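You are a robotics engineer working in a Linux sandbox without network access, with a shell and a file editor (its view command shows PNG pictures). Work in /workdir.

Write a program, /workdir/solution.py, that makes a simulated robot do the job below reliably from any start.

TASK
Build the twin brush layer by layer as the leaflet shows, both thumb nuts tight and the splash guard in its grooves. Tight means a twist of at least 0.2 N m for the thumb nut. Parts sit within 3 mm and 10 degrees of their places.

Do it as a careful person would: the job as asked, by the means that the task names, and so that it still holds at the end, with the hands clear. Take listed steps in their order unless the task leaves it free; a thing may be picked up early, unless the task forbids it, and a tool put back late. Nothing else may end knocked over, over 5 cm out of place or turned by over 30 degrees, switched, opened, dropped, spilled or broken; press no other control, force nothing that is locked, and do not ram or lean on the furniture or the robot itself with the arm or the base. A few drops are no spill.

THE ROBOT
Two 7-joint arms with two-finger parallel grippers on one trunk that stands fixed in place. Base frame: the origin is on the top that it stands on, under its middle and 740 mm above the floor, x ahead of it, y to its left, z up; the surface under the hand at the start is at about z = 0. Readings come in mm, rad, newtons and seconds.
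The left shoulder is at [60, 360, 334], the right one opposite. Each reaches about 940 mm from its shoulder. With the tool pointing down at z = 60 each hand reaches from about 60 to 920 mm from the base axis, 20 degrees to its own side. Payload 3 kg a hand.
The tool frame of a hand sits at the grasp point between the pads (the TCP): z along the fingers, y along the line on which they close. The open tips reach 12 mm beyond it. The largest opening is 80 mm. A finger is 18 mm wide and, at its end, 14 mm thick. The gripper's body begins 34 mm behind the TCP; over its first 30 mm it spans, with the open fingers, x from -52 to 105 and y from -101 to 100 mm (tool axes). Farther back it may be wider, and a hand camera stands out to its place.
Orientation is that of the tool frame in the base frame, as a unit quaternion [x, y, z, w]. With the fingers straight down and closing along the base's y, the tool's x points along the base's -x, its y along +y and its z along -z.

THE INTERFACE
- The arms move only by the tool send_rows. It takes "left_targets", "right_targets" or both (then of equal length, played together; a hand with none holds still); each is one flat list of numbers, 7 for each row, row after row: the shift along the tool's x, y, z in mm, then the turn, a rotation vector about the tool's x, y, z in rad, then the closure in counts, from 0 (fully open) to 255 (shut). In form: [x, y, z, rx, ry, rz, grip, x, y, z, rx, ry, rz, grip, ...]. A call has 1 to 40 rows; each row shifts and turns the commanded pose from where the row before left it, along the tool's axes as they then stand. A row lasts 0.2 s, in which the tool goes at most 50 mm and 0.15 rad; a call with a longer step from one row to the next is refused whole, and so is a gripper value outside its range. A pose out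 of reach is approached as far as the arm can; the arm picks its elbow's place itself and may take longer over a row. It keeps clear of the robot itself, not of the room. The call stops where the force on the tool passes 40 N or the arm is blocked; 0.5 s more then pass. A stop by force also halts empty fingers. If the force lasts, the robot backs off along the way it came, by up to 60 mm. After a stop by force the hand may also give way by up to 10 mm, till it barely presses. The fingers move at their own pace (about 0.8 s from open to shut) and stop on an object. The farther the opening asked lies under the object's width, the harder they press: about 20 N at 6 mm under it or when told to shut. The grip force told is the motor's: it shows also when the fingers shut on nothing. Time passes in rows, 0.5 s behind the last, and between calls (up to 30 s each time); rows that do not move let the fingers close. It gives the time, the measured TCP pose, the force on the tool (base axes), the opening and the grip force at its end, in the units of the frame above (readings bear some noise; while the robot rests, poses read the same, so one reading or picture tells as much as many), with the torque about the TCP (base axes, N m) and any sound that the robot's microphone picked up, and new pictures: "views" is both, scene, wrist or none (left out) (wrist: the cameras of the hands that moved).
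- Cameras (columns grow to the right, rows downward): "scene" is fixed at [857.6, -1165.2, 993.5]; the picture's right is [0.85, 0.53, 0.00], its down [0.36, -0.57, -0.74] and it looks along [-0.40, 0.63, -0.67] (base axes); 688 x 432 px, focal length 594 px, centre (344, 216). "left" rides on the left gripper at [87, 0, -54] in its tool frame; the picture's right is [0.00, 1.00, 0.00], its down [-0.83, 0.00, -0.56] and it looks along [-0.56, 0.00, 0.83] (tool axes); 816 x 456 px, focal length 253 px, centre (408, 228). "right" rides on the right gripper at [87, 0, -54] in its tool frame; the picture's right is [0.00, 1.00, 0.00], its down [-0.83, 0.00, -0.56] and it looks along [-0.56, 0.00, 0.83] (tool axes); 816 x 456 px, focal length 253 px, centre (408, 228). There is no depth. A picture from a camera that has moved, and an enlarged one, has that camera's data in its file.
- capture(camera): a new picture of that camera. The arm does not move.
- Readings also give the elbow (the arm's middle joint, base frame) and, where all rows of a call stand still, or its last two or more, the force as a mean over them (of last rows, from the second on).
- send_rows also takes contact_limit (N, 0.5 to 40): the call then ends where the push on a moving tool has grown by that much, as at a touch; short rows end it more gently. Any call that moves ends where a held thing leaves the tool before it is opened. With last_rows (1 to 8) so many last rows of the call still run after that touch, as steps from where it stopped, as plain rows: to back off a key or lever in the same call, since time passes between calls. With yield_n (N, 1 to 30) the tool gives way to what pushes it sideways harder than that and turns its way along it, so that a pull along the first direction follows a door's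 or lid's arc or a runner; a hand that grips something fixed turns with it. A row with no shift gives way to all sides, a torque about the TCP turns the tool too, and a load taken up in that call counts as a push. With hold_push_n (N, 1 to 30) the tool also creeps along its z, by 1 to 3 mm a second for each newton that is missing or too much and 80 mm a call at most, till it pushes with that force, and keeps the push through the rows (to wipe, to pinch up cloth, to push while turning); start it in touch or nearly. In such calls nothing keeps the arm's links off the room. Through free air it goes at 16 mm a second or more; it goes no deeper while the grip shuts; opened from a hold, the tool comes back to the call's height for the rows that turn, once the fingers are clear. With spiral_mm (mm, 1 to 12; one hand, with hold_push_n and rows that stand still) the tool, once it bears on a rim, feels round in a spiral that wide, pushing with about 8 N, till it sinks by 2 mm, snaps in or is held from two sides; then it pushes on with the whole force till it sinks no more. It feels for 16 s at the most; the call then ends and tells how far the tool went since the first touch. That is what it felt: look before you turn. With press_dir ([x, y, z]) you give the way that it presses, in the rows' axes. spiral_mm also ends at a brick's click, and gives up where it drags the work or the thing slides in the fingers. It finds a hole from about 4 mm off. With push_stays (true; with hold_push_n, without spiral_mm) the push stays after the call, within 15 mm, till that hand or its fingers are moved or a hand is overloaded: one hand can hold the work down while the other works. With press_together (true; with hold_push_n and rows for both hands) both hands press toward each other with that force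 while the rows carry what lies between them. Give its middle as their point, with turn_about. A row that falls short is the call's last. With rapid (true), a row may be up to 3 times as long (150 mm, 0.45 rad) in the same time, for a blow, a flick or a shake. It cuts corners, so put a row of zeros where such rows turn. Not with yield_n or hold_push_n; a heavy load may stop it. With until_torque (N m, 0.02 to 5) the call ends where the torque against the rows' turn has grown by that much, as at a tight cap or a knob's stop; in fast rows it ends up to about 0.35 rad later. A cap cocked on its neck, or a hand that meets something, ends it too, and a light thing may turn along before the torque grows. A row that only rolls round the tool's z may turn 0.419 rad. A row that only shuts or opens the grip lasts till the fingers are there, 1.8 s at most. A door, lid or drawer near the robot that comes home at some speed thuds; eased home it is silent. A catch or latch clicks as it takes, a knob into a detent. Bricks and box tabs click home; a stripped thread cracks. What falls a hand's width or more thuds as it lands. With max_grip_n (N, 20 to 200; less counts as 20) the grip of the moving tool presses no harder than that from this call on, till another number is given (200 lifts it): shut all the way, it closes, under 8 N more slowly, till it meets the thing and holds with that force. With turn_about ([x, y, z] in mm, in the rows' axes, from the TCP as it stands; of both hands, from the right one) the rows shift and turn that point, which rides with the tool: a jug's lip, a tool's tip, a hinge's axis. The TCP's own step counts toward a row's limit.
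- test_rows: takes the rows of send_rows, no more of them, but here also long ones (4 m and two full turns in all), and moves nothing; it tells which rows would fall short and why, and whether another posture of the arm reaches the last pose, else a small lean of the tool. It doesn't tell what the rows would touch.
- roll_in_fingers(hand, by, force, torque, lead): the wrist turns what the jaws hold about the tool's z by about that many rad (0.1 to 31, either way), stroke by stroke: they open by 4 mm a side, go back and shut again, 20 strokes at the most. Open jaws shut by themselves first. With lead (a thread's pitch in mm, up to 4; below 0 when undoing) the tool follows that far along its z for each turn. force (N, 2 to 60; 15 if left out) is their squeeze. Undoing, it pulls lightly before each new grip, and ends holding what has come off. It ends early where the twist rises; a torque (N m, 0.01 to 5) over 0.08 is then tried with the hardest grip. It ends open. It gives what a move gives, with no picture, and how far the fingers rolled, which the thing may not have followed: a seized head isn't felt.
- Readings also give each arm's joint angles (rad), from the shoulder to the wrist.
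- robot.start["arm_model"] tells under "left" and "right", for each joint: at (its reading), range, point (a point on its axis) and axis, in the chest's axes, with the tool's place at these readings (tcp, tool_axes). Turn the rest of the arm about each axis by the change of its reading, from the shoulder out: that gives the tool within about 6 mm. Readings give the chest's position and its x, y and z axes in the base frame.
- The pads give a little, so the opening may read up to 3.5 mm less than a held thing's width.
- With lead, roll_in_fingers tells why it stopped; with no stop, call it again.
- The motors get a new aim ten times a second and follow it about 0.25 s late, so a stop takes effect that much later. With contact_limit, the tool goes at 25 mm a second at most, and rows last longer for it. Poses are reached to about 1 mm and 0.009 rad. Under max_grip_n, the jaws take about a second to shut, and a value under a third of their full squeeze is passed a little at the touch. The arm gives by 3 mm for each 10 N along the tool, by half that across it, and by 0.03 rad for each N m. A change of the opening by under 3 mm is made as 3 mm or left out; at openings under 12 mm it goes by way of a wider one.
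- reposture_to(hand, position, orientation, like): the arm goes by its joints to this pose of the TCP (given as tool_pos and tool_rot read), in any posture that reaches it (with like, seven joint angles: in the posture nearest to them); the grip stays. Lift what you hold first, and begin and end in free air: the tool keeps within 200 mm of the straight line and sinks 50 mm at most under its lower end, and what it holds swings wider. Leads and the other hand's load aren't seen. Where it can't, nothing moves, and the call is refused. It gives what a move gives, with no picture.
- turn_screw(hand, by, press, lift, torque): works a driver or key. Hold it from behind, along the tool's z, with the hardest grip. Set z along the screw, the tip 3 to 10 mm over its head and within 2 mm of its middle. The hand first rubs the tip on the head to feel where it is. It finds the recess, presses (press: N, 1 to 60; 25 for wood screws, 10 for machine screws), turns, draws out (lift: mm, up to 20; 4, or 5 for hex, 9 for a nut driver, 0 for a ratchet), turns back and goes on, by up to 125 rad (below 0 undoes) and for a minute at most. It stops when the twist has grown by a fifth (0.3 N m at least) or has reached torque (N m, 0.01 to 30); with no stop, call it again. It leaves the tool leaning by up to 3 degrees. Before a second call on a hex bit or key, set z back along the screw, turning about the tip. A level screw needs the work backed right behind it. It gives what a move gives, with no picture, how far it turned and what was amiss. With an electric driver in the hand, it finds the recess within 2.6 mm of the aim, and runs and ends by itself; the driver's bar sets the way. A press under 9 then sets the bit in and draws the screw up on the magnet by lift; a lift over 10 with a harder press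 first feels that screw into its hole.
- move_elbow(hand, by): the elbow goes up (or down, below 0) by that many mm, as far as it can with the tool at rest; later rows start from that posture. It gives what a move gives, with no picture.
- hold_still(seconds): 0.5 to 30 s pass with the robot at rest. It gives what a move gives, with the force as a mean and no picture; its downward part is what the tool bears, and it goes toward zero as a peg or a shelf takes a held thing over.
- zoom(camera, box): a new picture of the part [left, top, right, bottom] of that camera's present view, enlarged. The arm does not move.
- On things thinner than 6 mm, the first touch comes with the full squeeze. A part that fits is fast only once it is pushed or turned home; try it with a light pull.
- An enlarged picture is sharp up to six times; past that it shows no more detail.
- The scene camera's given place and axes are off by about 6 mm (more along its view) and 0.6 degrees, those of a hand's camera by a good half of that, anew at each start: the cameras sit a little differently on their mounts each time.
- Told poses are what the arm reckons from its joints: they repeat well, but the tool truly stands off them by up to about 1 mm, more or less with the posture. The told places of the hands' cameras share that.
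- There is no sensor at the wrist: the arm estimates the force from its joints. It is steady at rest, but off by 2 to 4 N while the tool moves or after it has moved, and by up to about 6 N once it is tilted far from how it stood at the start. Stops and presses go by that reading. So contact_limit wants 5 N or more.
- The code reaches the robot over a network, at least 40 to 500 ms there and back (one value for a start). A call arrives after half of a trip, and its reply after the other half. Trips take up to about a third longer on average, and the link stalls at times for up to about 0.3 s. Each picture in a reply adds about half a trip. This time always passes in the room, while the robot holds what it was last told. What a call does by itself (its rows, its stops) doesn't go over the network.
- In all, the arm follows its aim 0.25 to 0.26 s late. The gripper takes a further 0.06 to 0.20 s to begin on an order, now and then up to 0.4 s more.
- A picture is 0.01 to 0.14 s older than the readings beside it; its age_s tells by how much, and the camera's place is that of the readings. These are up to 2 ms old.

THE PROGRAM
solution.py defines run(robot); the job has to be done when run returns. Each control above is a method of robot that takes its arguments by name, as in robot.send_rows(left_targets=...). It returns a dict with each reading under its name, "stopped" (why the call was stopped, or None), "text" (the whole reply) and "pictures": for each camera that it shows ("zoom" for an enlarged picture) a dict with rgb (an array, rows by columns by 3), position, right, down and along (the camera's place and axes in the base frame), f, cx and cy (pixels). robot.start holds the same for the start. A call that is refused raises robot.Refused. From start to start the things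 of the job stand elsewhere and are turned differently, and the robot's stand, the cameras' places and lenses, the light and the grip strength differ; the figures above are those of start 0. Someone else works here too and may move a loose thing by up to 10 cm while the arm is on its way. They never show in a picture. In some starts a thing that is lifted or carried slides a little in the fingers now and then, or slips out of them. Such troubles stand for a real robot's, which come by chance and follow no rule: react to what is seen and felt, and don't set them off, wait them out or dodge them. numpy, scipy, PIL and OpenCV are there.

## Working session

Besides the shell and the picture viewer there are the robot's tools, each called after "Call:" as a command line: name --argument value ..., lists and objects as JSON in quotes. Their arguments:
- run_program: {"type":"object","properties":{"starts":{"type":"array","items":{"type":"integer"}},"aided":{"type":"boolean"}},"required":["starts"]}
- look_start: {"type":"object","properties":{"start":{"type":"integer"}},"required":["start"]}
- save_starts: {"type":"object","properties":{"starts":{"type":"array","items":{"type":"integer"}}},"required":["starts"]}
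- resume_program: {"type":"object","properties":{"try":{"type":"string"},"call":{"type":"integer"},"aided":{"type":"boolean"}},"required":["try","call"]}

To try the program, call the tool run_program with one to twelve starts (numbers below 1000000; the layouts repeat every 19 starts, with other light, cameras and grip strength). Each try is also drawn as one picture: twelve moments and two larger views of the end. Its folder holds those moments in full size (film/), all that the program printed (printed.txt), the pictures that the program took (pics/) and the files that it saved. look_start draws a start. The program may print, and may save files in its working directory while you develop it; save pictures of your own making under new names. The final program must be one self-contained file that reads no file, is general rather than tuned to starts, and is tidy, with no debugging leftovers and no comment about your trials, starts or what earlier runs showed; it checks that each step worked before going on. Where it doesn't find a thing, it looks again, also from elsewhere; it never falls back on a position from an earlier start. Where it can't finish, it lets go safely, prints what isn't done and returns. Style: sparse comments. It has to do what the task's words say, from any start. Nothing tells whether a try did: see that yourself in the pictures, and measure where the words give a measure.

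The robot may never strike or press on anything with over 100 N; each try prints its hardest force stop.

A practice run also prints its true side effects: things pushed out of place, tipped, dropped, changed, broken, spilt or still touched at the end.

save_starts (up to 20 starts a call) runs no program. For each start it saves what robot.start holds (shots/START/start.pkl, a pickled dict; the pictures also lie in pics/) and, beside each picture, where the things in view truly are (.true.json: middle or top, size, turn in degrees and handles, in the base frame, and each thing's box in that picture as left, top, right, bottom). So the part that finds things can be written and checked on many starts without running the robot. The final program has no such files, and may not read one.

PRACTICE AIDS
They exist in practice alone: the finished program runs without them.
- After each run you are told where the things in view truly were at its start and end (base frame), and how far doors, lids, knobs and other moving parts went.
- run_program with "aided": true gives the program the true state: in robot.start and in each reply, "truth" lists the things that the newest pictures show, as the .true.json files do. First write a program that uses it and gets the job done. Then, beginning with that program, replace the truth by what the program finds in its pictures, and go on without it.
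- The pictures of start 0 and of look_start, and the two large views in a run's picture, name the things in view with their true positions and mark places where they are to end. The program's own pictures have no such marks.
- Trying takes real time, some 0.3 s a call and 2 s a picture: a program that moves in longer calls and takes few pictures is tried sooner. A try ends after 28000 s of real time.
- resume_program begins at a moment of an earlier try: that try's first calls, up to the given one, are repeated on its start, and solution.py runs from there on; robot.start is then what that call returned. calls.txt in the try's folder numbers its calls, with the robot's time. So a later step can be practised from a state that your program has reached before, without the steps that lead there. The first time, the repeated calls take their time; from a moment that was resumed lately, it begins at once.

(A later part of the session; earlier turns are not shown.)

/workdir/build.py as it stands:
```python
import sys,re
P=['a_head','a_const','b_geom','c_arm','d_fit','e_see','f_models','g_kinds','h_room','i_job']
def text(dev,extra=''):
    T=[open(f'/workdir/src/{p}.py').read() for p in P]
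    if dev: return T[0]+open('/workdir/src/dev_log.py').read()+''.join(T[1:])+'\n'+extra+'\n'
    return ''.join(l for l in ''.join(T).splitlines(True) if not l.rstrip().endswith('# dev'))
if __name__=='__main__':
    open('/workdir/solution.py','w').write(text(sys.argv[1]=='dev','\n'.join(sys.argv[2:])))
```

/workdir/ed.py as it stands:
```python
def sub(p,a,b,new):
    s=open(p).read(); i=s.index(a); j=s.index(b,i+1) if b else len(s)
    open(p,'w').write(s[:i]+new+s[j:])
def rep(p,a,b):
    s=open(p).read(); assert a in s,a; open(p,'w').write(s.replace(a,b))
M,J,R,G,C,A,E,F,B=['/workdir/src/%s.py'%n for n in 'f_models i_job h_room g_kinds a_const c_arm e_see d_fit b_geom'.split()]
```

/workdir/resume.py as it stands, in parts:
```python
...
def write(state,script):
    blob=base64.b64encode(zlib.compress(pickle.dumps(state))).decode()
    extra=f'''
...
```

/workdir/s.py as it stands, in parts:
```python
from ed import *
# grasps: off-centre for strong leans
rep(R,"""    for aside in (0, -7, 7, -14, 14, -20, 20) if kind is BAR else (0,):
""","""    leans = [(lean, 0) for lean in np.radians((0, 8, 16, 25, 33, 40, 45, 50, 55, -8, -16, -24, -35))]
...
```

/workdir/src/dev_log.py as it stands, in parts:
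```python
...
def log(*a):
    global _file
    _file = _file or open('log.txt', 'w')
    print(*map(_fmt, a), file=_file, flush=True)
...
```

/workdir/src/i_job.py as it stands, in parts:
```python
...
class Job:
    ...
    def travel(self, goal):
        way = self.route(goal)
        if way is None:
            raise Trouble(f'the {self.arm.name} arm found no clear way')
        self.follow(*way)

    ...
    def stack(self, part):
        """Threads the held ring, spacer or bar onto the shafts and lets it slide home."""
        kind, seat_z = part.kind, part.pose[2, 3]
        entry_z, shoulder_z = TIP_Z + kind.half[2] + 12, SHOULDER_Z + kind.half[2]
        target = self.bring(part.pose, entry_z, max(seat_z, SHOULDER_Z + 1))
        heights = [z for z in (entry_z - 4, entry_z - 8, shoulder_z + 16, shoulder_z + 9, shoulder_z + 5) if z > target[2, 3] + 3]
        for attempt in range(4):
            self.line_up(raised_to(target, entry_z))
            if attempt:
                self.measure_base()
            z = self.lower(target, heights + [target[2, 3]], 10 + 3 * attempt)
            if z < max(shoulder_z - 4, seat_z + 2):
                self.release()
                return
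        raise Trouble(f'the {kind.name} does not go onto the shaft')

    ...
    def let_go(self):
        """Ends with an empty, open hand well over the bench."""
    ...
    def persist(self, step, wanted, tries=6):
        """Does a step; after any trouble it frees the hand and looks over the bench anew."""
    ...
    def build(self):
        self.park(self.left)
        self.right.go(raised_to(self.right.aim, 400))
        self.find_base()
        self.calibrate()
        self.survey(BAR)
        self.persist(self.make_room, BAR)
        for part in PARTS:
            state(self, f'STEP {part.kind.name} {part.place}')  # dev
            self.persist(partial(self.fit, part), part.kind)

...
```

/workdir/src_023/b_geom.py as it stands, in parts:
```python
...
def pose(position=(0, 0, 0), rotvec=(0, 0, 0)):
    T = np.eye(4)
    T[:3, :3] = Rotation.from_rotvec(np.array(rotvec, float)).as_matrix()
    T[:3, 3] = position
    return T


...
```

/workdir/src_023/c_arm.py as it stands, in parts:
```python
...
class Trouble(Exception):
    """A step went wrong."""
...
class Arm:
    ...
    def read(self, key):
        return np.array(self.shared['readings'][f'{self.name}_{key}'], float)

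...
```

```bash
cd /workdir && python3 - <<'E'
s=open('s.py').read()
s='from ed import *\nC,A=A,C\n'+s[s.index('# arm\n'):]
open('s.py','w').write(s)
E
python3 s.py && python3 build.py dev && python3 -c "import solution" && grep -n "self.left\|self.right\|failures\|hand_over" src/*.py | grep -v "^src/dev_\(collect\|phys\|stage\)\|x_roll"; sed -i 's/^M,J,R,G,C,A,E,F,B=/M,J,R,G,K,A,E,F,B=/' ed.py; cat ed.py | tail -1
```

```text
M,J,R,G,K,A,E,F,B=['/workdir/src/%s.py'%n for n in 'f_models i_job h_room g_kinds a_const c_arm e_see d_fit b_geom'.split()]
```

```bash
cd /workdir && cat > s.py <<'E'
from ed import *
sub(J,"    def persist(self, done,","    def clear_the_way",'''    def persist(self, step, retry, tries=7):
        """Does a step; after any trouble it frees the hand and tries again."""
        for attempt in range(tries):
            try:
                if not attempt:
                    return step()
                self.let_go()
                return retry()
            except Exception as trouble:
                print(f'Trouble: {trouble}.')
                log('TROUBLE', repr(trouble), self.arm.shared['readings']['time'])  # dev
                if not isinstance(trouble, Trouble): import traceback; traceback.print_exc()  # dev
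        raise Trouble('the trouble does not go away')

''')
rep(J,"self.persist(lambda: False, self.clear_the_way, self.clear_the_way)","self.persist(self.clear_the_way, self.clear_the_way)")
rep(J,"self.persist(lambda: part in self.bench.fitted, partial","self.persist(partial")
rep(J,"""        kind, seat_z = part.kind, part.pose[2, 3]
        self.travel(self.hub)
""","""        kind, seat_z = part.kind, part.pose[2, 3]
        if part in self.bench.fitted:
            return
        self.travel(self.hub)
""")
E
python3 s.py && python3 build.py dev && python3 -c "import solution" && cat > lg.sh <<'E'
#!/bin/bash
for d in runs/$1_start*; do echo "== $d $(tail -1 $d/printed.txt)"; grep -n -E "TROUBLE|NOT ARR|STOPPED|BLOCKER|ANOMALY|GO FAIL" $d/log.txt | cut -c1-${2:-260}; done
E
chmod +x lg.sh
```

```text
(no output)
```

Call:
run_program --starts '[1,25,21,6,11,14,15,18,20,23,26,36]' --aided true

```text
start 1: the program ran to its end; ended at 806 s after 837 calls; force stops 0; side effects: none; picture: runs/033_start1/film.png
truly, at the start (base frame, mm): blue brush ring middle [283.0, -425.0, 10.0], turned 37.0 degrees; spacer middle [691.0, -337.0, 14.0], turned -66.0 degrees; yellow brush ring middle [393.0, -464.0, 16.0], turned -134.0 degrees; spacer middle [265.0, -177.0, 16.0], turned 88.0 degrees; blue brush ring middle [449.0, -168.0, 16.0], turned 43.0 degrees; spacer middle [477.0, -368.0, 16.0], turned 39.0 degrees; yellow brush ring middle [592.0, -384.0, 16.0], turned -12.0 degrees; spacer middle [203.0, -43.0, 16.0], turned 28.0 degrees; blue brush ring middle [100.0, -232.0, 11.0], turned 105.0 degrees; spacer middle [497.0, -244.0, 16.0], turned -119.0 degrees; yellow brush ring middle [489.0, -489.0, 16.0], turned 46.0 degrees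; blue brush ring middle [281.0, 46.0, 16.0], turned -145.0 degrees; spacer middle [607.0, -645.0, 16.0], turned -168.0 degrees; bridge bar middle [322.0, -357.0, 21.0], turned -45.0 degrees; splash guard middle [247.0, 0.0, 59.0], turned -45.0 degrees; thumb nut middle [135.0, 40.0, 18.0], turned 163.0 degrees
truly, at the end (base frame, mm): blue brush ring middle [375.0, -268.0, 32.0], turned 74.0 degrees; spacer middle [411.0, -305.0, 116.0], turned 14.0 degrees; yellow brush ring middle [412.0, -305.0, 46.0], turned -106.0 degrees; blue brush ring middle [375.0, -268.0, 60.0], turned 74.0 degrees; spacer middle [411.0, -305.0, 60.0], turned 74.0 degrees; yellow brush ring middle [411.0, -305.0, 102.0], turned 15.0 degrees; blue brush ring middle [375.0, -268.0, 116.0], turned 14.0 degrees; spacer middle [374.0, -268.0, 46.0], turned -105.0 degrees; yellow brush ring middle [411.0, -305.0, 74.0], turned 15.0 degrees; blue brush ring middle [375.0, -268.0, 88.0], turned 134.0 degrees; spacer middle [411.0, -305.0, 32.0], turned -105.0 degrees; bridge bar middle [392.0, -287.0, 127.0], turned -46.0 degrees; splash guard middle [428.0, -251.0, 75.0], turned -45.0 degrees; thumb nut middle [411.0, -305.0, 141.0], turned -98.0 degrees; thumb nut middle [375.0, -268.0, 141.0], turned -128.0 degrees; twin brush base middle [399.0, -281.0, 77.0], turned -45.0 degrees
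The twin brush is built.

start 25: the program ran to its end; ended at 1045 s after 1027 calls; force stops 0; side effects: none; picture: runs/033_start25/film.png
truly, at the start (base frame, mm): blue brush ring middle [301.0, -369.0, 10.0], turned -74.0 degrees; spacer middle [617.0, -404.0, 16.0], turned 179.0 degrees; yellow brush ring middle [427.0, -390.0, 16.0], turned -50.0 degrees; spacer middle [546.0, -170.0, 16.0], turned 39.0 degrees; blue brush ring middle [339.0, -134.0, 16.0], turned -23.0 degrees; spacer middle [624.0, -240.0, 16.0], turned -134.0 degrees; yellow brush ring middle [544.0, -339.0, 16.0], turned -12.0 degrees; spacer middle [303.0, -40.0, 16.0], turned 19.0 degrees; blue brush ring middle [205.0, -134.0, 16.0], turned -1.0 degrees; spacer middle [653.0, -355.0, 16.0], turned -46.0 degrees; yellow brush ring middle [512.0, -564.0, 13.0], turned 99.0 degrees; spacer middle [92.0, -148.0, 12.0], turned 129.0 degrees; blue brush ring middle [144.0, 36.0, 16.0], turned 8.0 degrees; spacer middle [632.0, -583.0, 16.0], turned -20.0 degrees; bridge bar middle [357.0, -322.0, 21.0], turned -45.0 degrees; splash guard middle [283.0, 35.0, 59.0], turned -45.0 degrees
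truly, at the end (base frame, mm): blue brush ring middle [410.0, -232.0, 60.0], turned -46.0 degrees; spacer middle [410.0, -232.0, 46.0], turned -166.0 degrees; yellow brush ring middle [446.0, -269.0, 74.0], turned -46.0 degrees; spacer middle [446.0, -269.0, 88.0], turned 74.0 degrees; blue brush ring middle [409.0, -232.0, 32.0], turned -46.0 degrees; spacer middle [410.0, -233.0, 74.0], turned -166.0 degrees; yellow brush ring middle [446.0, -269.0, 46.0], turned 14.0 degrees; spacer middle [446.0, -269.0, 116.0], turned 14.0 degrees; blue brush ring middle [410.0, -232.0, 116.0], turned 14.0 degrees; spacer middle [446.0, -269.0, 60.0], turned -47.0 degrees; yellow brush ring middle [446.0, -269.0, 102.0], turned -166.0 degrees; spacer middle [410.0, -232.0, 102.0], turned 74.0 degrees; blue brush ring middle [410.0, -232.0, 88.0], turned -46.0 degrees; spacer middle [446.0, -269.0, 32.0], turned 14.0 degrees; bridge bar middle [428.0, -251.0, 127.0], turned -47.0 degrees; splash guard middle [464.0, -216.0, 75.0], turned -46.0 degrees
Trouble: the blue ring left the fingers.
Trouble: the spacer cannot be gripped where it lies.
The twin brush is built.

start 21: the program ran to its end; ended at 817 s after 708 calls; force stops 1, the hardest at 40 N; side effects: none; picture: runs/033_start21/film.png
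truly, at the start (base frame, mm): blue brush ring middle [189.0, -160.0, 16.0], turned -111.0 degrees; spacer middle [596.0, -405.0, 16.0], turned -45.0 degrees; yellow brush ring middle [477.0, -407.0, 16.0], turned -34.0 degrees; spacer middle [525.0, -181.0, 16.0], turned -103.0 degrees; blue brush ring middle [463.0, -115.0, 16.0], turned -118.0 degrees; spacer middle [612.0, -243.0, 16.0], turned -39.0 degrees; yellow brush ring middle [550.0, -349.0, 16.0], turned -162.0 degrees; spacer middle [315.0, 95.0, 16.0], turned -20.0 degrees; blue brush ring middle [221.0, -353.0, 7.0], turned -112.0 degrees; spacer middle [633.0, -322.0, 16.0], turned 23.0 degrees; yellow brush ring middle [425.0, -468.0, 15.0], turned -140.0 degrees; blue brush ring middle [257.0, -95.0, 16.0], turned -166.0 degrees; spacer middle [660.0, -604.0, 16.0], turned -58.0 degrees; bridge bar middle [357.0, -322.0, 21.0], turned -45.0 degrees; splash guard middle [283.0, 35.0, 59.0], turned -45.0 degrees; thumb nut middle [185.0, 76.0, 18.0], turned -141.0 degrees
truly, at the end (base frame, mm): blue brush ring middle [410.0, -232.0, 88.0], turned -46.0 degrees; spacer middle [410.0, -232.0, 46.0], turned -45.0 degrees; yellow brush ring middle [446.0, -269.0, 74.0], turned -46.0 degrees; spacer middle [446.0, -269.0, 88.0], turned -166.0 degrees; blue brush ring middle [409.0, -232.0, 60.0], turned -165.0 degrees; spacer middle [409.0, -232.0, 74.0], turned -45.0 degrees; yellow brush ring middle [446.0, -270.0, 46.0], turned -166.0 degrees; blue brush ring middle [410.0, -232.0, 116.0], turned -47.0 degrees; spacer middle [446.0, -270.0, 60.0], turned 14.0 degrees; yellow brush ring middle [446.0, -269.0, 102.0], turned -106.0 degrees; spacer middle [446.0, -269.0, 116.0], turned 134.0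 degrees; blue brush ring middle [409.0, -232.0, 32.0], turned 134.0 degrees; spacer middle [446.0, -269.0, 32.0], turned 14.0 degrees; bridge bar middle [427.0, -251.0, 127.0], turned -46.0 degrees; splash guard middle [463.0, -216.0, 75.0], turned -46.0 degrees; thumb nut middle [446.0, -269.0, 141.0], turned -45.0 degrees
ANOMALY 562 stops so far: 1, the hardest at 40 N / stopped in row 3 (right hand): the force on the tool passed its limit at 40 N (the readings are from after the stop); the commanded pose is now the measured one
The twin brush is built.

start 6: the program ran to its end; ended at 943 s after 1023 calls; force stops 0; side effects: none; picture: runs/033_start6/film.png
truly, at the start (base frame, mm): blue brush ring middle [301.0, -369.0, 10.0], turned -74.0 degrees; spacer middle [617.0, -405.0, 16.0], turned 179.0 degrees; yellow brush ring middle [427.0, -390.0, 16.0], turned -50.0 degrees; spacer middle [546.0, -170.0, 16.0], turned 39.0 degrees; blue brush ring middle [339.0, -134.0, 16.0], turned -23.0 degrees; spacer middle [624.0, -240.0, 16.0], turned -134.0 degrees; yellow brush ring middle [544.0, -340.0, 16.0], turned -12.0 degrees; spacer middle [303.0, -40.0, 16.0], turned 19.0 degrees; blue brush ring middle [205.0, -134.0, 16.0], turned -1.0 degrees; spacer middle [653.0, -355.0, 16.0], turned -46.0 degrees; yellow brush ring middle [512.0, -564.0, 13.0], turned 99.0 degrees; spacer middle [92.0, -148.0, 12.0], turned 129.0 degrees; blue brush ring middle [144.0, 36.0, 16.0], turned 8.0 degrees; spacer middle [632.0, -583.0, 16.0], turned -20.0 degrees; bridge bar middle [357.0, -322.0, 21.0], turned -45.0 degrees; splash guard middle [283.0, 35.0, 59.0], turned -45.0 degrees
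truly, at the end (base frame, mm): blue brush ring middle [410.0, -232.0, 32.0], turned -46.0 degrees; spacer middle [410.0, -233.0, 46.0], turned -166.0 degrees; yellow brush ring middle [446.0, -270.0, 74.0], turned -47.0 degrees; spacer middle [446.0, -270.0, 88.0], turned 74.0 degrees; blue brush ring middle [410.0, -233.0, 116.0], turned -47.0 degrees; spacer middle [410.0, -233.0, 74.0], turned -106.0 degrees; yellow brush ring middle [446.0, -270.0, 46.0], turned 15.0 degrees; spacer middle [446.0, -270.0, 116.0], turned 14.0 degrees; blue brush ring middle [410.0, -233.0, 88.0], turned 14.0 degrees; spacer middle [446.0, -270.0, 60.0], turned 13.0 degrees; yellow brush ring middle [445.0, -270.0, 102.0], turned 135.0 degrees; spacer middle [410.0, -232.0, 102.0], turned 73.0 degrees; blue brush ring middle [410.0, -233.0, 60.0], turned -44.0 degrees; spacer middle [446.0, -270.0, 32.0], turned 13.0 degrees; bridge bar middle [427.0, -252.0, 127.0], turned -47.0 degrees; splash guard middle [464.0, -217.0, 75.0], turned -46.0 degrees
Trouble: the fingers did not get round the blue ring.
Trouble: the spacer cannot be gripped where it lies.
The twin brush is built.

start 11: the program ran to its end; ended at 1041 s after 709 calls; force stops 0; side effects: none; picture: runs/033_start11/film.png
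truly, at the start (base frame, mm): blue brush ring middle [250.0, -304.0, 13.0], turned -34.0 degrees; spacer middle [633.0, -403.0, 16.0], turned 142.0 degrees; yellow brush ring middle [431.0, -463.0, 16.0], turned -111.0 degrees; spacer middle [332.0, -103.0, 16.0], turned 49.0 degrees; blue brush ring middle [498.0, -156.0, 16.0], turned 110.0 degrees; spacer middle [574.0, -245.0, 16.0], turned 171.0 degrees; yellow brush ring middle [533.0, -335.0, 16.0], turned 0.0 degrees; spacer middle [368.0, -43.0, 16.0], turned 6.0 degrees; blue brush ring middle [146.0, -192.0, 14.0], turned 154.0 degrees; spacer middle [698.0, -329.0, 16.0], turned 22.0 degrees; yellow brush ring middle [521.0, -563.0, 15.0], turned 26.0 degrees; blue brush ring middle [277.0, -59.0, 16.0], turned -155.0 degrees; spacer middle [621.0, -557.0, 16.0], turned 172.0 degrees; bridge bar middle [357.0, -322.0, 21.0], turned -45.0 degrees; splash guard middle [283.0, 35.0, 59.0], turned -45.0 degrees; thumb nut middle [221.0, 1.0, 18.0], turned 93.0 degrees
truly, at the end (base frame, mm): blue brush ring middle [409.0, -232.0, 88.0], turned -46.0 degrees; spacer middle [445.0, -270.0, 88.0], turned 135.0 degrees; yellow brush ring middle [445.0, -269.0, 46.0], turned -46.0 degrees; blue brush ring middle [409.0, -232.0, 60.0], turned 134.0 degrees; spacer middle [446.0, -269.0, 60.0], turned -169.0 degrees; yellow brush ring middle [446.0, -270.0, 74.0], turned 11.0 degrees; spacer middle [409.0, -232.0, 102.0], turned -47.0 degrees; blue brush ring middle [410.0, -232.0, 116.0], turned 75.0 degrees; spacer middle [410.0, -232.0, 74.0], turned 13.0 degrees; yellow brush ring middle [445.0, -270.0, 102.0], turned 75.0 degrees; spacer middle [445.0, -269.0, 116.0], turned 134.0 degrees; blue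 brush ring middle [409.0, -232.0, 32.0], turned -165.0 degrees; spacer middle [409.0, -232.0, 46.0], turned -167.0 degrees; bridge bar middle [427.0, -251.0, 127.0], turned -47.0 degrees; splash guard middle [463.0, -215.0, 75.0], turned -46.0 degrees; thumb nut middle [446.0, -269.0, 141.0], turned -132.0 degrees
Trouble: the fingers did not close on the spacer.
The twin brush is built.

start 14: the program ran to its end; ended at 816 s after 690 calls; force stops 0; side effects: none; picture: runs/033_start14/film.png
truly, at the start (base frame, mm): blue brush ring middle [287.0, -422.0, 7.0], turned 93.0 degrees; spacer middle [593.0, -271.0, 16.0], turned 76.0 degrees; yellow brush ring middle [451.0, -436.0, 16.0], turned -51.0 degrees; spacer middle [467.0, -92.0, 16.0], turned 47.0 degrees; blue brush ring middle [334.0, -170.0, 16.0], turned -138.0 degrees; spacer middle [530.0, -215.0, 16.0], turned -125.0 degrees; yellow brush ring middle [516.0, -337.0, 16.0], turned -43.0 degrees; spacer middle [185.0, 73.0, 16.0], turned 18.0 degrees; blue brush ring middle [214.0, -182.0, 16.0], turned 35.0 degrees; spacer middle [636.0, -380.0, 16.0], turned -11.0 degrees; yellow brush ring middle [548.0, -504.0, 16.0], turned -160.0 degrees; spacer middle [100.0, -121.0, 16.0], turned -63.0 degrees; blue brush ring middle [378.0, -43.0, 16.0], turned -45.0 degrees; spacer middle [571.0, -588.0, 16.0], turned 122.0 degrees; bridge bar middle [357.0, -322.0, 21.0], turned -45.0 degrees; splash guard middle [283.0, 35.0, 59.0], turned -45.0 degrees
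truly, at the end (base frame, mm): blue brush ring middle [410.0, -233.0, 87.0], turned -167.0 degrees; spacer middle [446.0, -270.0, 60.0], turned 75.0 degrees; yellow brush ring middle [446.0, -270.0, 46.0], turned -45.0 degrees; spacer middle [446.0, -270.0, 88.0], turned 15.0 degrees; blue brush ring middle [410.0, -233.0, 32.0], turned -166.0 degrees; spacer middle [410.0, -233.0, 101.0], turned -47.0 degrees; yellow brush ring middle [446.0, -270.0, 74.0], turned -45.0 degrees; blue brush ring middle [410.0, -232.0, 115.0], turned 72.0 degrees; spacer middle [410.0, -233.0, 46.0], turned 14.0 degrees; yellow brush ring middle [446.0, -270.0, 102.0], turned -106.0 degrees; spacer middle [446.0, -270.0, 116.0], turned -106.0 degrees; blue brush ring middle [410.0, -233.0, 60.0], turned -47.0 degrees; spacer middle [446.0, -270.0, 32.0], turned -165.0 degrees; bridge bar middle [428.0, -251.0, 127.0], turned -47.0 degrees; splash guard middle [464.0, -216.0, 75.0], turned -46.0 degrees; thumb nut middle [446.0, -270.0, 141.0], turned -174.0 degrees
Trouble: the fingers did not close on the yellow ring.
The twin brush is built.

start 15: the program ran to its end; ended at 1071 s after 679 calls; force stops 0; side effects: none; picture: runs/033_start15/film.png
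truly, at the start (base frame, mm): blue brush ring middle [349.0, -403.0, 13.0], turned -58.0 degrees; spacer middle [441.0, -123.0, 16.0], turned -78.0 degrees; yellow brush ring middle [269.0, -364.0, 7.0], turned -134.0 degrees; spacer middle [526.0, -168.0, 16.0], turned 54.0 degrees; blue brush ring middle [339.0, -134.0, 16.0], turned -23.0 degrees; spacer middle [581.0, -243.0, 16.0], turned -8.0 degrees; yellow brush ring middle [583.0, -354.0, 16.0], turned 59.0 degrees; spacer middle [390.0, -30.0, 16.0], turned -157.0 degrees; blue brush ring middle [185.0, -148.0, 16.0], turned 109.0 degrees; spacer middle [658.0, -296.0, 16.0], turned 52.0 degrees; yellow brush ring middle [393.0, -552.0, 7.0], turned -14.0 degrees; spacer middle [117.0, -43.0, 16.0], turned 64.0 degrees; blue brush ring middle [272.0, -67.0, 16.0], turned 21.0 degrees; spacer middle [570.0, -451.0, 16.0], turned -147.0 degrees; bridge bar middle [357.0, -322.0, 21.0], turned -45.0 degrees; splash guard middle [283.0, 35.0, 59.0], turned -45.0 degrees
truly, at the end (base frame, mm): blue brush ring middle [410.0, -233.0, 88.0], turned 14.0 degrees; yellow brush ring middle [446.0, -270.0, 102.0], turned -166.0 degrees; spacer middle [446.0, -271.0, 116.0], turned 74.0 degrees; blue brush ring middle [410.0, -234.0, 32.0], turned -45.0 degrees; spacer middle [446.0, -270.0, 60.0], turned -46.0 degrees; yellow brush ring middle [446.0, -270.0, 74.0], turned 74.0 degrees; blue brush ring middle [410.0, -233.0, 116.0], turned 74.0 degrees; spacer middle [446.0, -270.0, 88.0], turned 74.0 degrees; yellow brush ring middle [446.0, -270.0, 46.0], turned 14.0 degrees; blue brush ring middle [409.0, -233.0, 60.0], turned 15.0 degrees; spacer middle [446.0, -270.0, 32.0], turned -106.0 degrees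; bridge bar middle [427.0, -251.0, 127.0], turned -46.0 degrees; splash guard middle [463.0, -216.0, 75.0], turned -45.0 degrees; thumb nut middle [446.0, -270.0, 141.0], turned -124.0 degrees; thumb nut middle [410.0, -233.0, 141.0], turned -144.0 degrees; twin brush base middle [434.0, -246.0, 77.0], turned -45.0 degrees
Trouble: the thumb nut left the fingers.
The twin brush is built.

start 18: the program ran to its end; ended at 822 s after 690 calls; force stops 0; side effects: none; picture: runs/033_start18/film.png
truly, at the start (base frame, mm): blue brush ring middle [197.0, -247.0, 13.0], turned 103.0 degrees; spacer middle [596.0, -405.0, 16.0], turned -45.0 degrees; yellow brush ring middle [409.0, -439.0, 16.0], turned -120.0 degrees; spacer middle [451.0, -78.0, 16.0], turned 55.0 degrees; blue brush ring middle [333.0, -151.0, 16.0], turned -127.0 degrees; spacer middle [609.0, -273.0, 16.0], turned 42.0 degrees; yellow brush ring middle [518.0, -355.0, 16.0], turned 179.0 degrees; spacer middle [368.0, -43.0, 16.0], turned 6.0 degrees; blue brush ring middle [239.0, -357.0, 7.0], turned 158.0 degrees; spacer middle [633.0, -361.0, 16.0], turned 97.0 degrees; yellow brush ring middle [505.0, -498.0, 16.0], turned -27.0 degrees; spacer middle [123.0, -106.0, 16.0], turned 156.0 degrees; blue brush ring middle [210.0, -21.0, 16.0], turned -30.0 degrees; spacer middle [628.0, -615.0, 16.0], turned 49.0 degrees; bridge bar middle [357.0, -322.0, 21.0], turned -45.0 degrees; splash guard middle [283.0, 35.0, 59.0], turned -45.0 degrees
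truly, at the end (base frame, mm): blue brush ring middle [409.0, -232.0, 88.0], turned 75.0 degrees; spacer middle [446.0, -270.0, 32.0], turned 14.0 degrees; yellow brush ring middle [445.0, -269.0, 74.0], turned -105.0 degrees; spacer middle [409.0, -232.0, 74.0], turned 15.0 degrees; blue brush ring middle [409.0, -233.0, 60.0], turned -165.0 degrees; spacer middle [445.0, -269.0, 88.0], turned 15.0 degrees; yellow brush ring middle [446.0, -269.0, 101.0], turned -166.0 degrees; blue brush ring middle [409.0, -233.0, 116.0], turned -165.0 degrees; spacer middle [446.0, -270.0, 60.0], turned 134.0 degrees; yellow brush ring middle [445.0, -270.0, 46.0], turned 14.0 degrees; spacer middle [446.0, -269.0, 115.0], turned 76.0 degrees; blue brush ring middle [409.0, -232.0, 32.0], turned -106.0 degrees; spacer middle [409.0, -232.0, 46.0], turned 74.0 degrees; bridge bar middle [427.0, -250.0, 127.0], turned -45.0 degrees; splash guard middle [463.0, -216.0, 75.0], turned -46.0 degrees; thumb nut middle [446.0, -270.0, 140.0], turned -7.0 degrees
Trouble: the fingers did not get round the blue ring.
The twin brush is built.

start 20: the program ran to its end; ended at 970 s after 823 calls; force stops 0; side effects: none; picture: runs/033_start20/film.png
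truly, at the start (base frame, mm): blue brush ring middle [283.0, -425.0, 10.0], turned 37.0 degrees; spacer middle [691.0, -337.0, 14.0], turned -66.0 degrees; yellow brush ring middle [393.0, -464.0, 16.0], turned -134.0 degrees; spacer middle [265.0, -178.0, 16.0], turned 88.0 degrees; blue brush ring middle [449.0, -168.0, 16.0], turned 43.0 degrees; spacer middle [477.0, -368.0, 16.0], turned 39.0 degrees; yellow brush ring middle [592.0, -384.0, 16.0], turned -12.0 degrees; spacer middle [203.0, -43.0, 16.0], turned 28.0 degrees; spacer middle [497.0, -244.0, 16.0], turned -119.0 degrees; yellow brush ring middle [489.0, -489.0, 16.0], turned 46.0 degrees; spacer middle [168.0, -163.0, 16.0], turned -144.0 degrees; blue brush ring middle [281.0, 46.0, 16.0], turned -145.0 degrees; spacer middle [607.0, -645.0, 16.0], turned -168.0 degrees; bridge bar middle [322.0, -357.0, 21.0], turned -45.0 degrees; splash guard middle [247.0, 0.0, 59.0], turned -45.0 degrees; thumb nut middle [135.0, 40.0, 18.0], turned 163.0 degrees
truly, at the end (base frame, mm): blue brush ring middle [375.0, -268.0, 32.0], turned 74.0 degrees; spacer middle [411.0, -306.0, 116.0], turned 14.0 degrees; yellow brush ring middle [411.0, -305.0, 102.0], turned -105.0 degrees; blue brush ring middle [375.0, -268.0, 60.0], turned 74.0 degrees; spacer middle [411.0, -305.0, 60.0], turned 74.0 degrees; yellow brush ring middle [411.0, -305.0, 46.0], turned 14.0 degrees; spacer middle [411.0, -305.0, 88.0], turned -45.0 degrees; blue brush ring middle [375.0, -268.0, 116.0], turned 13.0 degrees; spacer middle [375.0, -268.0, 46.0], turned -106.0 degrees; yellow brush ring middle [411.0, -305.0, 74.0], turned 15.0 degrees; spacer middle [375.0, -268.0, 102.0], turned -107.0 degrees; blue brush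 ring middle [375.0, -268.0, 88.0], turned 134.0 degrees; spacer middle [411.0, -305.0, 32.0], turned -106.0 degrees; bridge bar middle [393.0, -287.0, 127.0], turned -47.0 degrees; splash guard middle [429.0, -252.0, 75.0], turned -46.0 degrees; thumb nut middle [411.0, -305.0, 141.0], turned -108.0 degrees
The twin brush is built.

start 23: the program ran to its end; ended at 790 s after 689 calls; force stops 0; side effects: none; picture: runs/033_start23/film.png
truly, at the start (base frame, mm): blue brush ring middle [203.0, -193.0, 16.0], turned 90.0 degrees; spacer middle [626.0, -404.0, 16.0], turned 176.0 degrees; yellow brush ring middle [441.0, -570.0, 7.0], turned 141.0 degrees; spacer middle [438.0, -59.0, 16.0], turned 157.0 degrees; blue brush ring middle [339.0, -134.0, 16.0], turned -23.0 degrees; spacer middle [590.0, -226.0, 16.0], turned 152.0 degrees; yellow brush ring middle [544.0, -339.0, 16.0], turned -12.0 degrees; spacer middle [244.0, -23.0, 16.0], turned -72.0 degrees; blue brush ring middle [270.0, -341.0, 10.0], turned 111.0 degrees; spacer middle [667.0, -346.0, 16.0], turned -167.0 degrees; yellow brush ring middle [544.0, -474.0, 16.0], turned 10.0 degrees; spacer middle [78.0, -126.0, 13.0], turned -173.0 degrees; blue brush ring middle [327.0, 95.0, 15.0], turned 128.0 degrees; spacer middle [624.0, -514.0, 16.0], turned -106.0 degrees; bridge bar middle [357.0, -322.0, 21.0], turned -45.0 degrees; splash guard middle [283.0, 35.0, 59.0], turned -45.0 degrees
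truly, at the end (base frame, mm): blue brush ring middle [410.0, -232.0, 88.0], turned 133.0 degrees; spacer middle [446.0, -269.0, 60.0], turned -166.0 degrees; yellow brush ring middle [446.0, -269.0, 46.0], turned -166.0 degrees; spacer middle [446.0, -269.0, 88.0], turned 74.0 degrees; blue brush ring middle [410.0, -233.0, 32.0], turned -45.0 degrees; spacer middle [410.0, -232.0, 74.0], turned -167.0 degrees; yellow brush ring middle [447.0, -270.0, 102.0], turned 14.0 degrees; spacer middle [410.0, -232.0, 102.0], turned -107.0 degrees; blue brush ring middle [410.0, -232.0, 116.0], turned 73.0 degrees; spacer middle [410.0, -233.0, 46.0], turned -106.0 degrees; yellow brush ring middle [446.0, -269.0, 74.0], turned 14.0 degrees; spacer middle [446.0, -270.0, 116.0], turned 134.0 degrees; blue brush ring middle [410.0, -232.0, 60.0], turned 73.0 degrees; spacer middle [446.0, -269.0, 32.0], turned -106.0 degrees; bridge bar middle [428.0, -252.0, 127.0], turned -47.0 degrees; splash guard middle [464.0, -216.0, 75.0], turned -46.0 degrees
The twin brush is built.

start 26: the program ran to its end; ended at 838 s after 720 calls; force stops 0; side effects: none; picture: runs/033_start26/film.png
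truly, at the start (base frame, mm): blue brush ring middle [267.0, -367.0, 7.0], turned -111.0 degrees; spacer middle [596.0, -405.0, 16.0], turned -45.0 degrees; yellow brush ring middle [415.0, -439.0, 16.0], turned 157.0 degrees; spacer middle [544.0, -178.0, 16.0], turned 67.0 degrees; blue brush ring middle [339.0, -134.0, 16.0], turned -23.0 degrees; spacer middle [644.0, -267.0, 16.0], turned 151.0 degrees; yellow brush ring middle [544.0, -340.0, 16.0], turned -12.0 degrees; spacer middle [195.0, 64.0, 16.0], turned -49.0 degrees; blue brush ring middle [207.0, -290.0, 7.0], turned -33.0 degrees; spacer middle [643.0, -344.0, 16.0], turned -33.0 degrees; yellow brush ring middle [516.0, -600.0, 7.0], turned -40.0 degrees; spacer middle [112.0, -118.0, 16.0], turned -172.0 degrees; blue brush ring middle [270.0, -44.0, 16.0], turned -169.0 degrees; spacer middle [616.0, -584.0, 16.0], turned -154.0 degrees; bridge bar middle [357.0, -322.0, 21.0], turned -45.0 degrees; splash guard middle [283.0, 35.0, 59.0], turned -45.0 degrees
truly, at the end (base frame, mm): blue brush ring middle [410.0, -232.0, 88.0], turned 14.0 degrees; spacer middle [446.0, -270.0, 60.0], turned -45.0 degrees; yellow brush ring middle [446.0, -270.0, 74.0], turned -165.0 degrees; spacer middle [446.0, -270.0, 88.0], turned 75.0 degrees; blue brush ring middle [410.0, -233.0, 32.0], turned -46.0 degrees; spacer middle [446.0, -270.0, 32.0], turned -165.0 degrees; yellow brush ring middle [446.0, -270.0, 46.0], turned 15.0 degrees; spacer middle [410.0, -233.0, 102.0], turned -106.0 degrees; blue brush ring middle [410.0, -232.0, 116.0], turned 14.0 degrees; spacer middle [409.0, -233.0, 46.0], turned 14.0 degrees; yellow brush ring middle [446.0, -270.0, 102.0], turned 15.0 degrees; spacer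 middle [446.0, -270.0, 116.0], turned 135.0 degrees; blue brush ring middle [409.0, -233.0, 60.0], turned 134.0 degrees; spacer middle [410.0, -233.0, 74.0], turned -106.0 degrees; bridge bar middle [427.0, -251.0, 127.0], turned -47.0 degrees; splash guard middle [463.0, -216.0, 75.0], turned -46.0 degrees
Trouble: the fingers did not close on the blue ring.
The twin brush is built.

start 36: the program ran to its end; ended at 1205 s after 740 calls; force stops 0; side effects: none; picture: runs/033_start36/film.png
truly, at the start (base frame, mm): blue brush ring middle [201.0, -246.0, 14.0], turned -32.0 degrees; spacer middle [626.0, -342.0, 16.0], turned -21.0 degrees; yellow brush ring middle [417.0, -457.0, 15.0], turned 29.0 degrees; spacer middle [463.0, -114.0, 16.0], turned 123.0 degrees; blue brush ring middle [389.0, -79.0, 16.0], turned -161.0 degrees; spacer middle [549.0, -192.0, 16.0], turned 112.0 degrees; yellow brush ring middle [522.0, -334.0, 16.0], turned -149.0 degrees; spacer middle [329.0, 80.0, 16.0], turned -116.0 degrees; blue brush ring middle [76.0, -206.0, 7.0], turned -26.0 degrees; spacer middle [608.0, -279.0, 16.0], turned -70.0 degrees; yellow brush ring middle [503.0, -499.0, 16.0], turned -59.0 degrees; spacer middle [115.0, -42.0, 16.0], turned -49.0 degrees; blue brush ring middle [171.0, 34.0, 16.0], turned -106.0 degrees; spacer middle [578.0, -593.0, 16.0], turned 73.0 degrees; bridge bar middle [357.0, -322.0, 21.0], turned -45.0 degrees; splash guard middle [283.0, 35.0, 59.0], turned -45.0 degrees
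truly, at the end (base frame, mm): blue brush ring middle [410.0, -233.0, 116.0], turned 12.0 degrees; spacer middle [446.0, -270.0, 32.0], turned 15.0 degrees; yellow brush ring middle [446.0, -270.0, 74.0], turned 75.0 degrees; spacer middle [446.0, -270.0, 60.0], turned 75.0 degrees; blue brush ring middle [410.0, -233.0, 32.0], turned -167.0 degrees; spacer middle [446.0, -270.0, 88.0], turned 135.0 degrees; yellow brush ring middle [446.0, -270.0, 102.0], turned -165.0 degrees; spacer middle [446.0, -270.0, 116.0], turned 135.0 degrees; blue brush ring middle [410.0, -233.0, 88.0], turned -106.0 degrees; spacer middle [410.0, -232.0, 74.0], turned -46.0 degrees; yellow brush ring middle [446.0, -270.0, 46.0], turned -45.0 degrees; spacer middle [410.0, -233.0, 102.0], turned -106.0 degrees; blue brush ring middle [410.0, -233.0, 60.0], turned -167.0 degrees; spacer middle [410.0, -233.0, 46.0], turned 73.0 degrees; bridge bar middle [427.0, -251.0, 127.0], turned -47.0 degrees; splash guard middle [464.0, -216.0, 75.0], turned -46.0 degrees
Trouble: the thumb nut left the fingers.
The twin brush is built.
```

```bash
cd /workdir && ./lg.sh 033 330 | sed 's/the commanded pose is now the measured one//; s/right hand out of reach, approached as far as the arm can: //'; grep -c REPOSTURE runs/033_start*/log.txt | tr '\n' ' '
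```

```text
== runs/033_start1 The twin brush is built.
7:BLOCKER blue ring [281.9 -424.0 9.8]
== runs/033_start11 The twin brush is built.
30:TROUBLE Trouble('the fingers did not close on the spacer') 146.50
== runs/033_start14 The twin brush is built.
55:TROUBLE Trouble('the fingers did not close on the yellow ring') 168.80
== runs/033_start15 The twin brush is built.
212:NOT ARRIVED [[730.0, -517.0, 96.0]] [730.6 -518.2 96.3] [-0.5 0.8 0.4 1.6 -0.3 0.8 -1.8] stopped in row 3 (right hand): the held thing left the tool; 
213:TROUBLE Trouble('the thumb nut left the fingers') 659.70
== runs/033_start18 The twin brush is built.
119:STOPPED [-1.4 0.3 -32.7] [-1.0 0.9 0.8] [-0.8 0.0 0.8 3.0 -0.1 0.5 0.1] row 2 (row 2: the arm would meet the robot's body; short by 6.0 mm and 0.0 rad)
120:TROUBLE Trouble('the fingers did not get round the blue ring') 299.90
== runs/033_start20 The twin brush is built.
7:BLOCKER blue ring [281.8 -424.3 9.8]
== runs/033_start21 The twin brush is built.
265:ANOMALY call 562 send_rows t 640.20 [408.9, -232.9, 150.3] [-0.215, -0.185, 0.611, 2.806, 0.223, 0.503, -2.143] stops so far: 1, the hardest at 40 N / stopped in row 3 (right hand): the force on the tool passed its limit at 40 N (the readings are from after the stop); 
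== runs/033_start23 The twin brush is built.
== runs/033_start25 The twin brush is built.
7:BLOCKER blue ring [300.2 -369.7 9.8]
129:NOT ARRIVED [[144.0, 36.0, 93.0]] [143.6 36.1 93.4] [1.5 0.1 -0.1 2.7 0.0 0.3 0.4] stopped in row 3 (right hand): the held thing left the tool; 
130:TROUBLE Trouble('the blue ring left the fingers') 352.00
210:TROUBLE Trouble('the spacer cannot be gripped where it lies') 564.40
== runs/033_start26 The twin brush is built.
15:TROUBLE Trouble('the fingers did not close on the blue ring') 82.60
== runs/033_start36 The twin brush is built.
264:NOT ARRIVED [[118.0, 2.0, 94.0]] [118.3 2.9 93.8] [0.8 0.1 0.6 2.7 0.7 0.6 -2.4] stopped in row 3 (right hand): the held thing left the tool; 
265:TROUBLE Trouble('the thumb nut left the fingers') 922.50
== runs/033_start6 The twin brush is built.
7:BLOCKER blue ring [300.5 -369.8 9.8]
77:STOPPED [0.1 -0.0 -8.6] [-0.7 -0.9 1.2] [0.9 0.3 -0.1 2.8 0.5 0.1 0.5] stopped in row 7 (right hand): the force on the tool changed by as much as was asked; the commanded pose now lies on the row's line, as far along as the tool got
78:TROUBLE Trouble('the fingers did not get round the blue ring') 213.60
214:TROUBLE Trouble('the spacer cannot be gripped where it lies') 530.00
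runs/033_start1/log.txt:1 runs/033_start11/log.txt:0 runs/033_start14/log.txt:0 runs/033_start15/log.txt:0 runs/033_start18/log.txt:1 runs/033_start20/log.txt:0 runs/033_start21/log.txt:1 runs/033_start23/log.txt:1 runs/033_start25/log.txt:2 runs/033_start26/log.txt:0 runs/033_start36/log.txt:0 runs/033_start6/log.txt:2 
```

```bash
cd /workdir && sed -n '232,285p' runs/033_start21/log.txt | cut -c1-200; sed -n '205,228p' runs/033_start6/log.txt | cut -c1-200
```

```text
   stage 161.90 [0.4 -0.4 162.4] [0.1 0.0 -0.0] [-0.9 -0.5 0.3] True
   stage 158.90 [0.5 -0.7 159.0] [0.1 -0.1 -0.0] [0.4 -0.7 0.1] True
   stage 156.90 [-0.6 0.5 156.1] [-0.4 -0.2 -0.0] [0.3 -0.8 0.5] True
   stage 148.90 [-0.4 0.5 154.5] [-0.1 -0.0 -0.0] [0.0 -0.6 1.1] False
on base thumb nut 0.74 [0.0 -0.4 7.1]
regrip [-0.6 -0.0 -0.1] [-0.1 -0.2 0.5 2.8 0.2 0.5 -3.0] 25.40 [35.9] [-0.5 -1.5 0.3]
stroke [-0.8 -0.5 1.3 2.8 0.8 0.7 1.0] [0.8 1.3 0.1] None
on base thumb nut 0.79 [-0.1 -0.5 6.0]
regrip [0.3 -0.3 1.1] [-0.2 -0.2 0.6 2.8 0.2 0.5 -2.6] 25.10 [36.2] [1.9 1.9 0.1]
stroke [-0.8 -0.5 1.3 2.8 0.9 0.7 1.4] [-2.4 2.1 5.7] None
on base thumb nut 0.81 [-0.3 -0.5 5.3]
regrip [0.4 -0.5 0.6] [-0.2 -0.2 0.6 2.8 0.2 0.5 -2.5] 25.10 [36.3] [-0.2 -1.4 0.5]
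stroke [-0.9 -0.5 1.4 2.8 0.9 0.7 1.4] [-3.1 3.7 4.4] None
on base thumb nut 0.76 [-0.0 -0.4 4.2]
regrip [-0.3 0.1 -0.2] [-0.2 -0.2 0.5 2.8 0.2 0.5 -2.5] 25.10 [35.8] [0.6 -1.2 0.6]
stroke [-0.9 -0.5 1.4 2.8 0.8 0.7 1.4] [0.2 -0.3 0.4] None
on base thumb nut 0.78 [-0.1 -0.5 3.3]
regrip [0.6 -0.1 0.2] [-0.2 -0.2 0.5 2.8 0.2 0.5 -2.5] 25.40 [36.1] [-0.4 -1.8 0.4]
stroke [-0.9 -0.5 1.4 2.8 0.8 0.7 1.4] [-0.6 3.3 3.3] None
on base thumb nut 0.77 [-0.2 -0.2 2.5]
regrip [-0.6 0.3 -0.3] [-0.2 -0.2 0.6 2.8 0.2 0.5 -2.5] 25.10 [35.8] [-1.0 -0.1 0.9]
stroke [-0.9 -0.5 1.4 2.8 0.8 0.7 1.4] [1.7 -3.2 1.2] None
on base thumb nut 0.73 [0.1 -0.2 1.7]
regrip [-0.1 0.2 0.1] [-0.2 -0.2 0.6 2.8 0.2 0.5 -2.5] 25.10 [36.0] [-0.8 -0.1 0.9]
stroke [-0.9 -0.5 1.3 2.8 0.8 0.7 1.4] [2.5 0.4 0.8] None
on base thumb nut 0.76 [0.0 -0.3 1.0]
regrip [-0.1 0.4 -0.5] [-0.2 -0.2 0.6 2.8 0.2 0.5 -2.6] 25.10 [35.8] [0.0 -0.1 0.3]
stroke [-0.8 -0.5 1.3 2.8 0.8 0.7 1.4] [1.6 1.4 0.7] None
on base thumb nut 0.72 [0.1 0.1 0.4]
regrip [0.5 -0.1 0.2] [-0.2 -0.2 0.6 2.8 0.2 0.5 -2.6] 25.10 [36.1] [-1.0 -1.9 0.7]
stroke [-0.8 -0.5 1.3 2.8 0.8 0.7 1.4] [-3.8 2.3 0.7] None
on base thumb nut 0.77 [-0.1 0.1 0.2]
regrip [-0.3 -0.2 0.7] [-0.2 -0.2 0.6 2.8 0.2 0.5 -2.6] 24.80 [36.0] [-1.0 -2.2 2.6]
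ANOMALY call 562 send_rows t 640.20 [408.9, -232.9, 150.3] [-0.215, -0.185, 0.611, 2.806, 0.223, 0.503, -2.143] stops so far: 1, the hardest at 40 N / stopped in row 3 (right hand): the force on the t
stroke [-0.2 -0.2 0.6 2.8 0.2 0.5 -2.1] [-2.7 -1.8 3.2] stopped in row 3 (right hand): the force on the tool passed its limit at 40 N (the readings are from after the stop); the commanded pose is now 
on base thumb nut 0.80 [-1.2 -0.4 0.1]
regrip [-0.6 -0.0 0.0] [-0.1 -0.2 0.5 2.8 0.2 0.5 -2.9] 25.40 [36.1] [1.0 -0.5 -0.1]
tight [-0.1 -0.2 0.5 2.8 0.2 0.5 -2.7] stopped in row 2 (right hand): the torque grew by the amount asked; the commanded pose is now the measured one
on base thumb nut 0.79 [-1.0 -1.0 0.8]
base 3 0.62 [-0.0 -1.0] -45.84
STATE 16 STEP thumb nut [ 26.   0. 141.] call 576 t 651.50
examine thumb nut 0.80 [185.1 75.3 18.8] 0.00
grasp [185.1 75.3 26.8] roll -73.94 tilt 0.00 rel 0.00 fold 378.48 room 3.30
gripped 25.10 [36.4]
in hand thumb nut 0.76 [-0.9 -0.1 7.9] change [-0.5 -0.1 0.3] [0.1 0.1 0.0]
   stage 164.90 [-0.3 -0.3 165.0] [0.3 -0.2 0.1] [-0.4 0.2 0.4] True
   stage 161.90 [-0.5 0.4 162.2] [0.3 -0.2 0.1] [1.1 0.3 1.7] True
   stage 158.90 [0.9 0.4 159.4] [-0.2 0.1 -0.2] [0.5 -0.9 -0.5] True
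   stage 156.90 [-0.7 -0.7 156.7] [-0.2 0.1 -0.2] [-0.2 -1.1 0.3] True
   stage 148.90 [0.0 0.5 148.1] [0.1 -0.0 0.1] [-1.5 -0.1 -0.4] False
on base thumb nut 0.74 [0.2 0.6 7.2]
regrip [-0.4 0.0 0.7] [-0.3 -0.1 0.6 2.7 0.1 0.5 -2.8] 25.10 [35.7] [-0.5 -0.9 2.0]
stroke [-0.9 -0.3 1.3 2.7 0.5 0.6 1.3] [-2.6 0.7 7.3] None
on base thumb nut 0.76 [0.4 0.3 6.2]
on base blue ring 0.69 [0.2 -0.1 -0.3]
base 3 0.85 [0.0 0.1] -45.13
STATE 13 STEP spacer [ 26.   0. 116.] call 445 t 501.60
examine spacer 0.75 [302.9 -40.0 16.1] 0.00
examine spacer 0.82 [302.7 -39.7 15.9] 0.00
grasp [302.7 -39.7 25.6] roll -52.84 tilt 24.00 rel -24.00 fold 283.82 room 2.05
gripped 33.60 [34.6]
in hand spacer 0.59 [3.6 0.1 8.3] change [0.1 0.1 -0.1] [0.2 -0.3 0.2]
put down [507.5 -493.4 9.0] [0.5 0.6 0.4] [0.4 -1.6 0.9]
TROUBLE Trouble('the spacer cannot be gripped where it lies') 530.00
CALL 709 reposture_to {'hand': 'right', 'position': [427.7242481587964, -251.1097848089293, 400.0], 'like': [-0.22, -0.735, -0.024, 2.667, -0.017, 1.21, -0.7854000000000001], 'orientation': [-0.511224
REPOSTURE [0.0 -0.6 0.2 2.4 0.1 1.3 -0.9]
base 3 0.88 [-0.1 0.4] -44.93
on base spacer 0.30 [1.1 0.9 3.1]
survey [('bri', 731, -435, 20), ('thu', 248, -1, 18), ('thu', 694, -536, 18), ('spa', 507, -491, 16), ('spl', 283, 36, 59)]
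examine spacer 0.79 [507.7 -492.6 15.6] 0.00
grasp [507.7 -492.6 22.8] roll 39.00 tilt 0.00 rel 0.00 fold 393.09 room 5.00
gripped 33.90 [34.9]
in hand spacer 0.74 [0.4 0.1 7.1] change [0.4 0.1 -0.4] [0.2 -0.2 4.5]
in hand spacer 0.73 [0.4 0.1 7.1] change [0.0 -0.0 -0.0] [0.1 0.0 0.5]
   stage 160.90 [-0.2 0.1 160.3] [0.1 -0.2 -0.0] [0.1 0.3 0.7] True
   stage 156.90 [0.2 0.2 157.1] [-0.1 0.4 -0.0] [0.2 0.0 0.2] True
   stage 140.80 [0.7 -0.4 141.0] [0.1 -0.2 -0.0] [-0.9 0.2 1.0] True
   stage 133.80 [-0.6 -0.2 133.2] [0.1 -0.2 -0.0] [-0.6 -0.9 1.1] True
```

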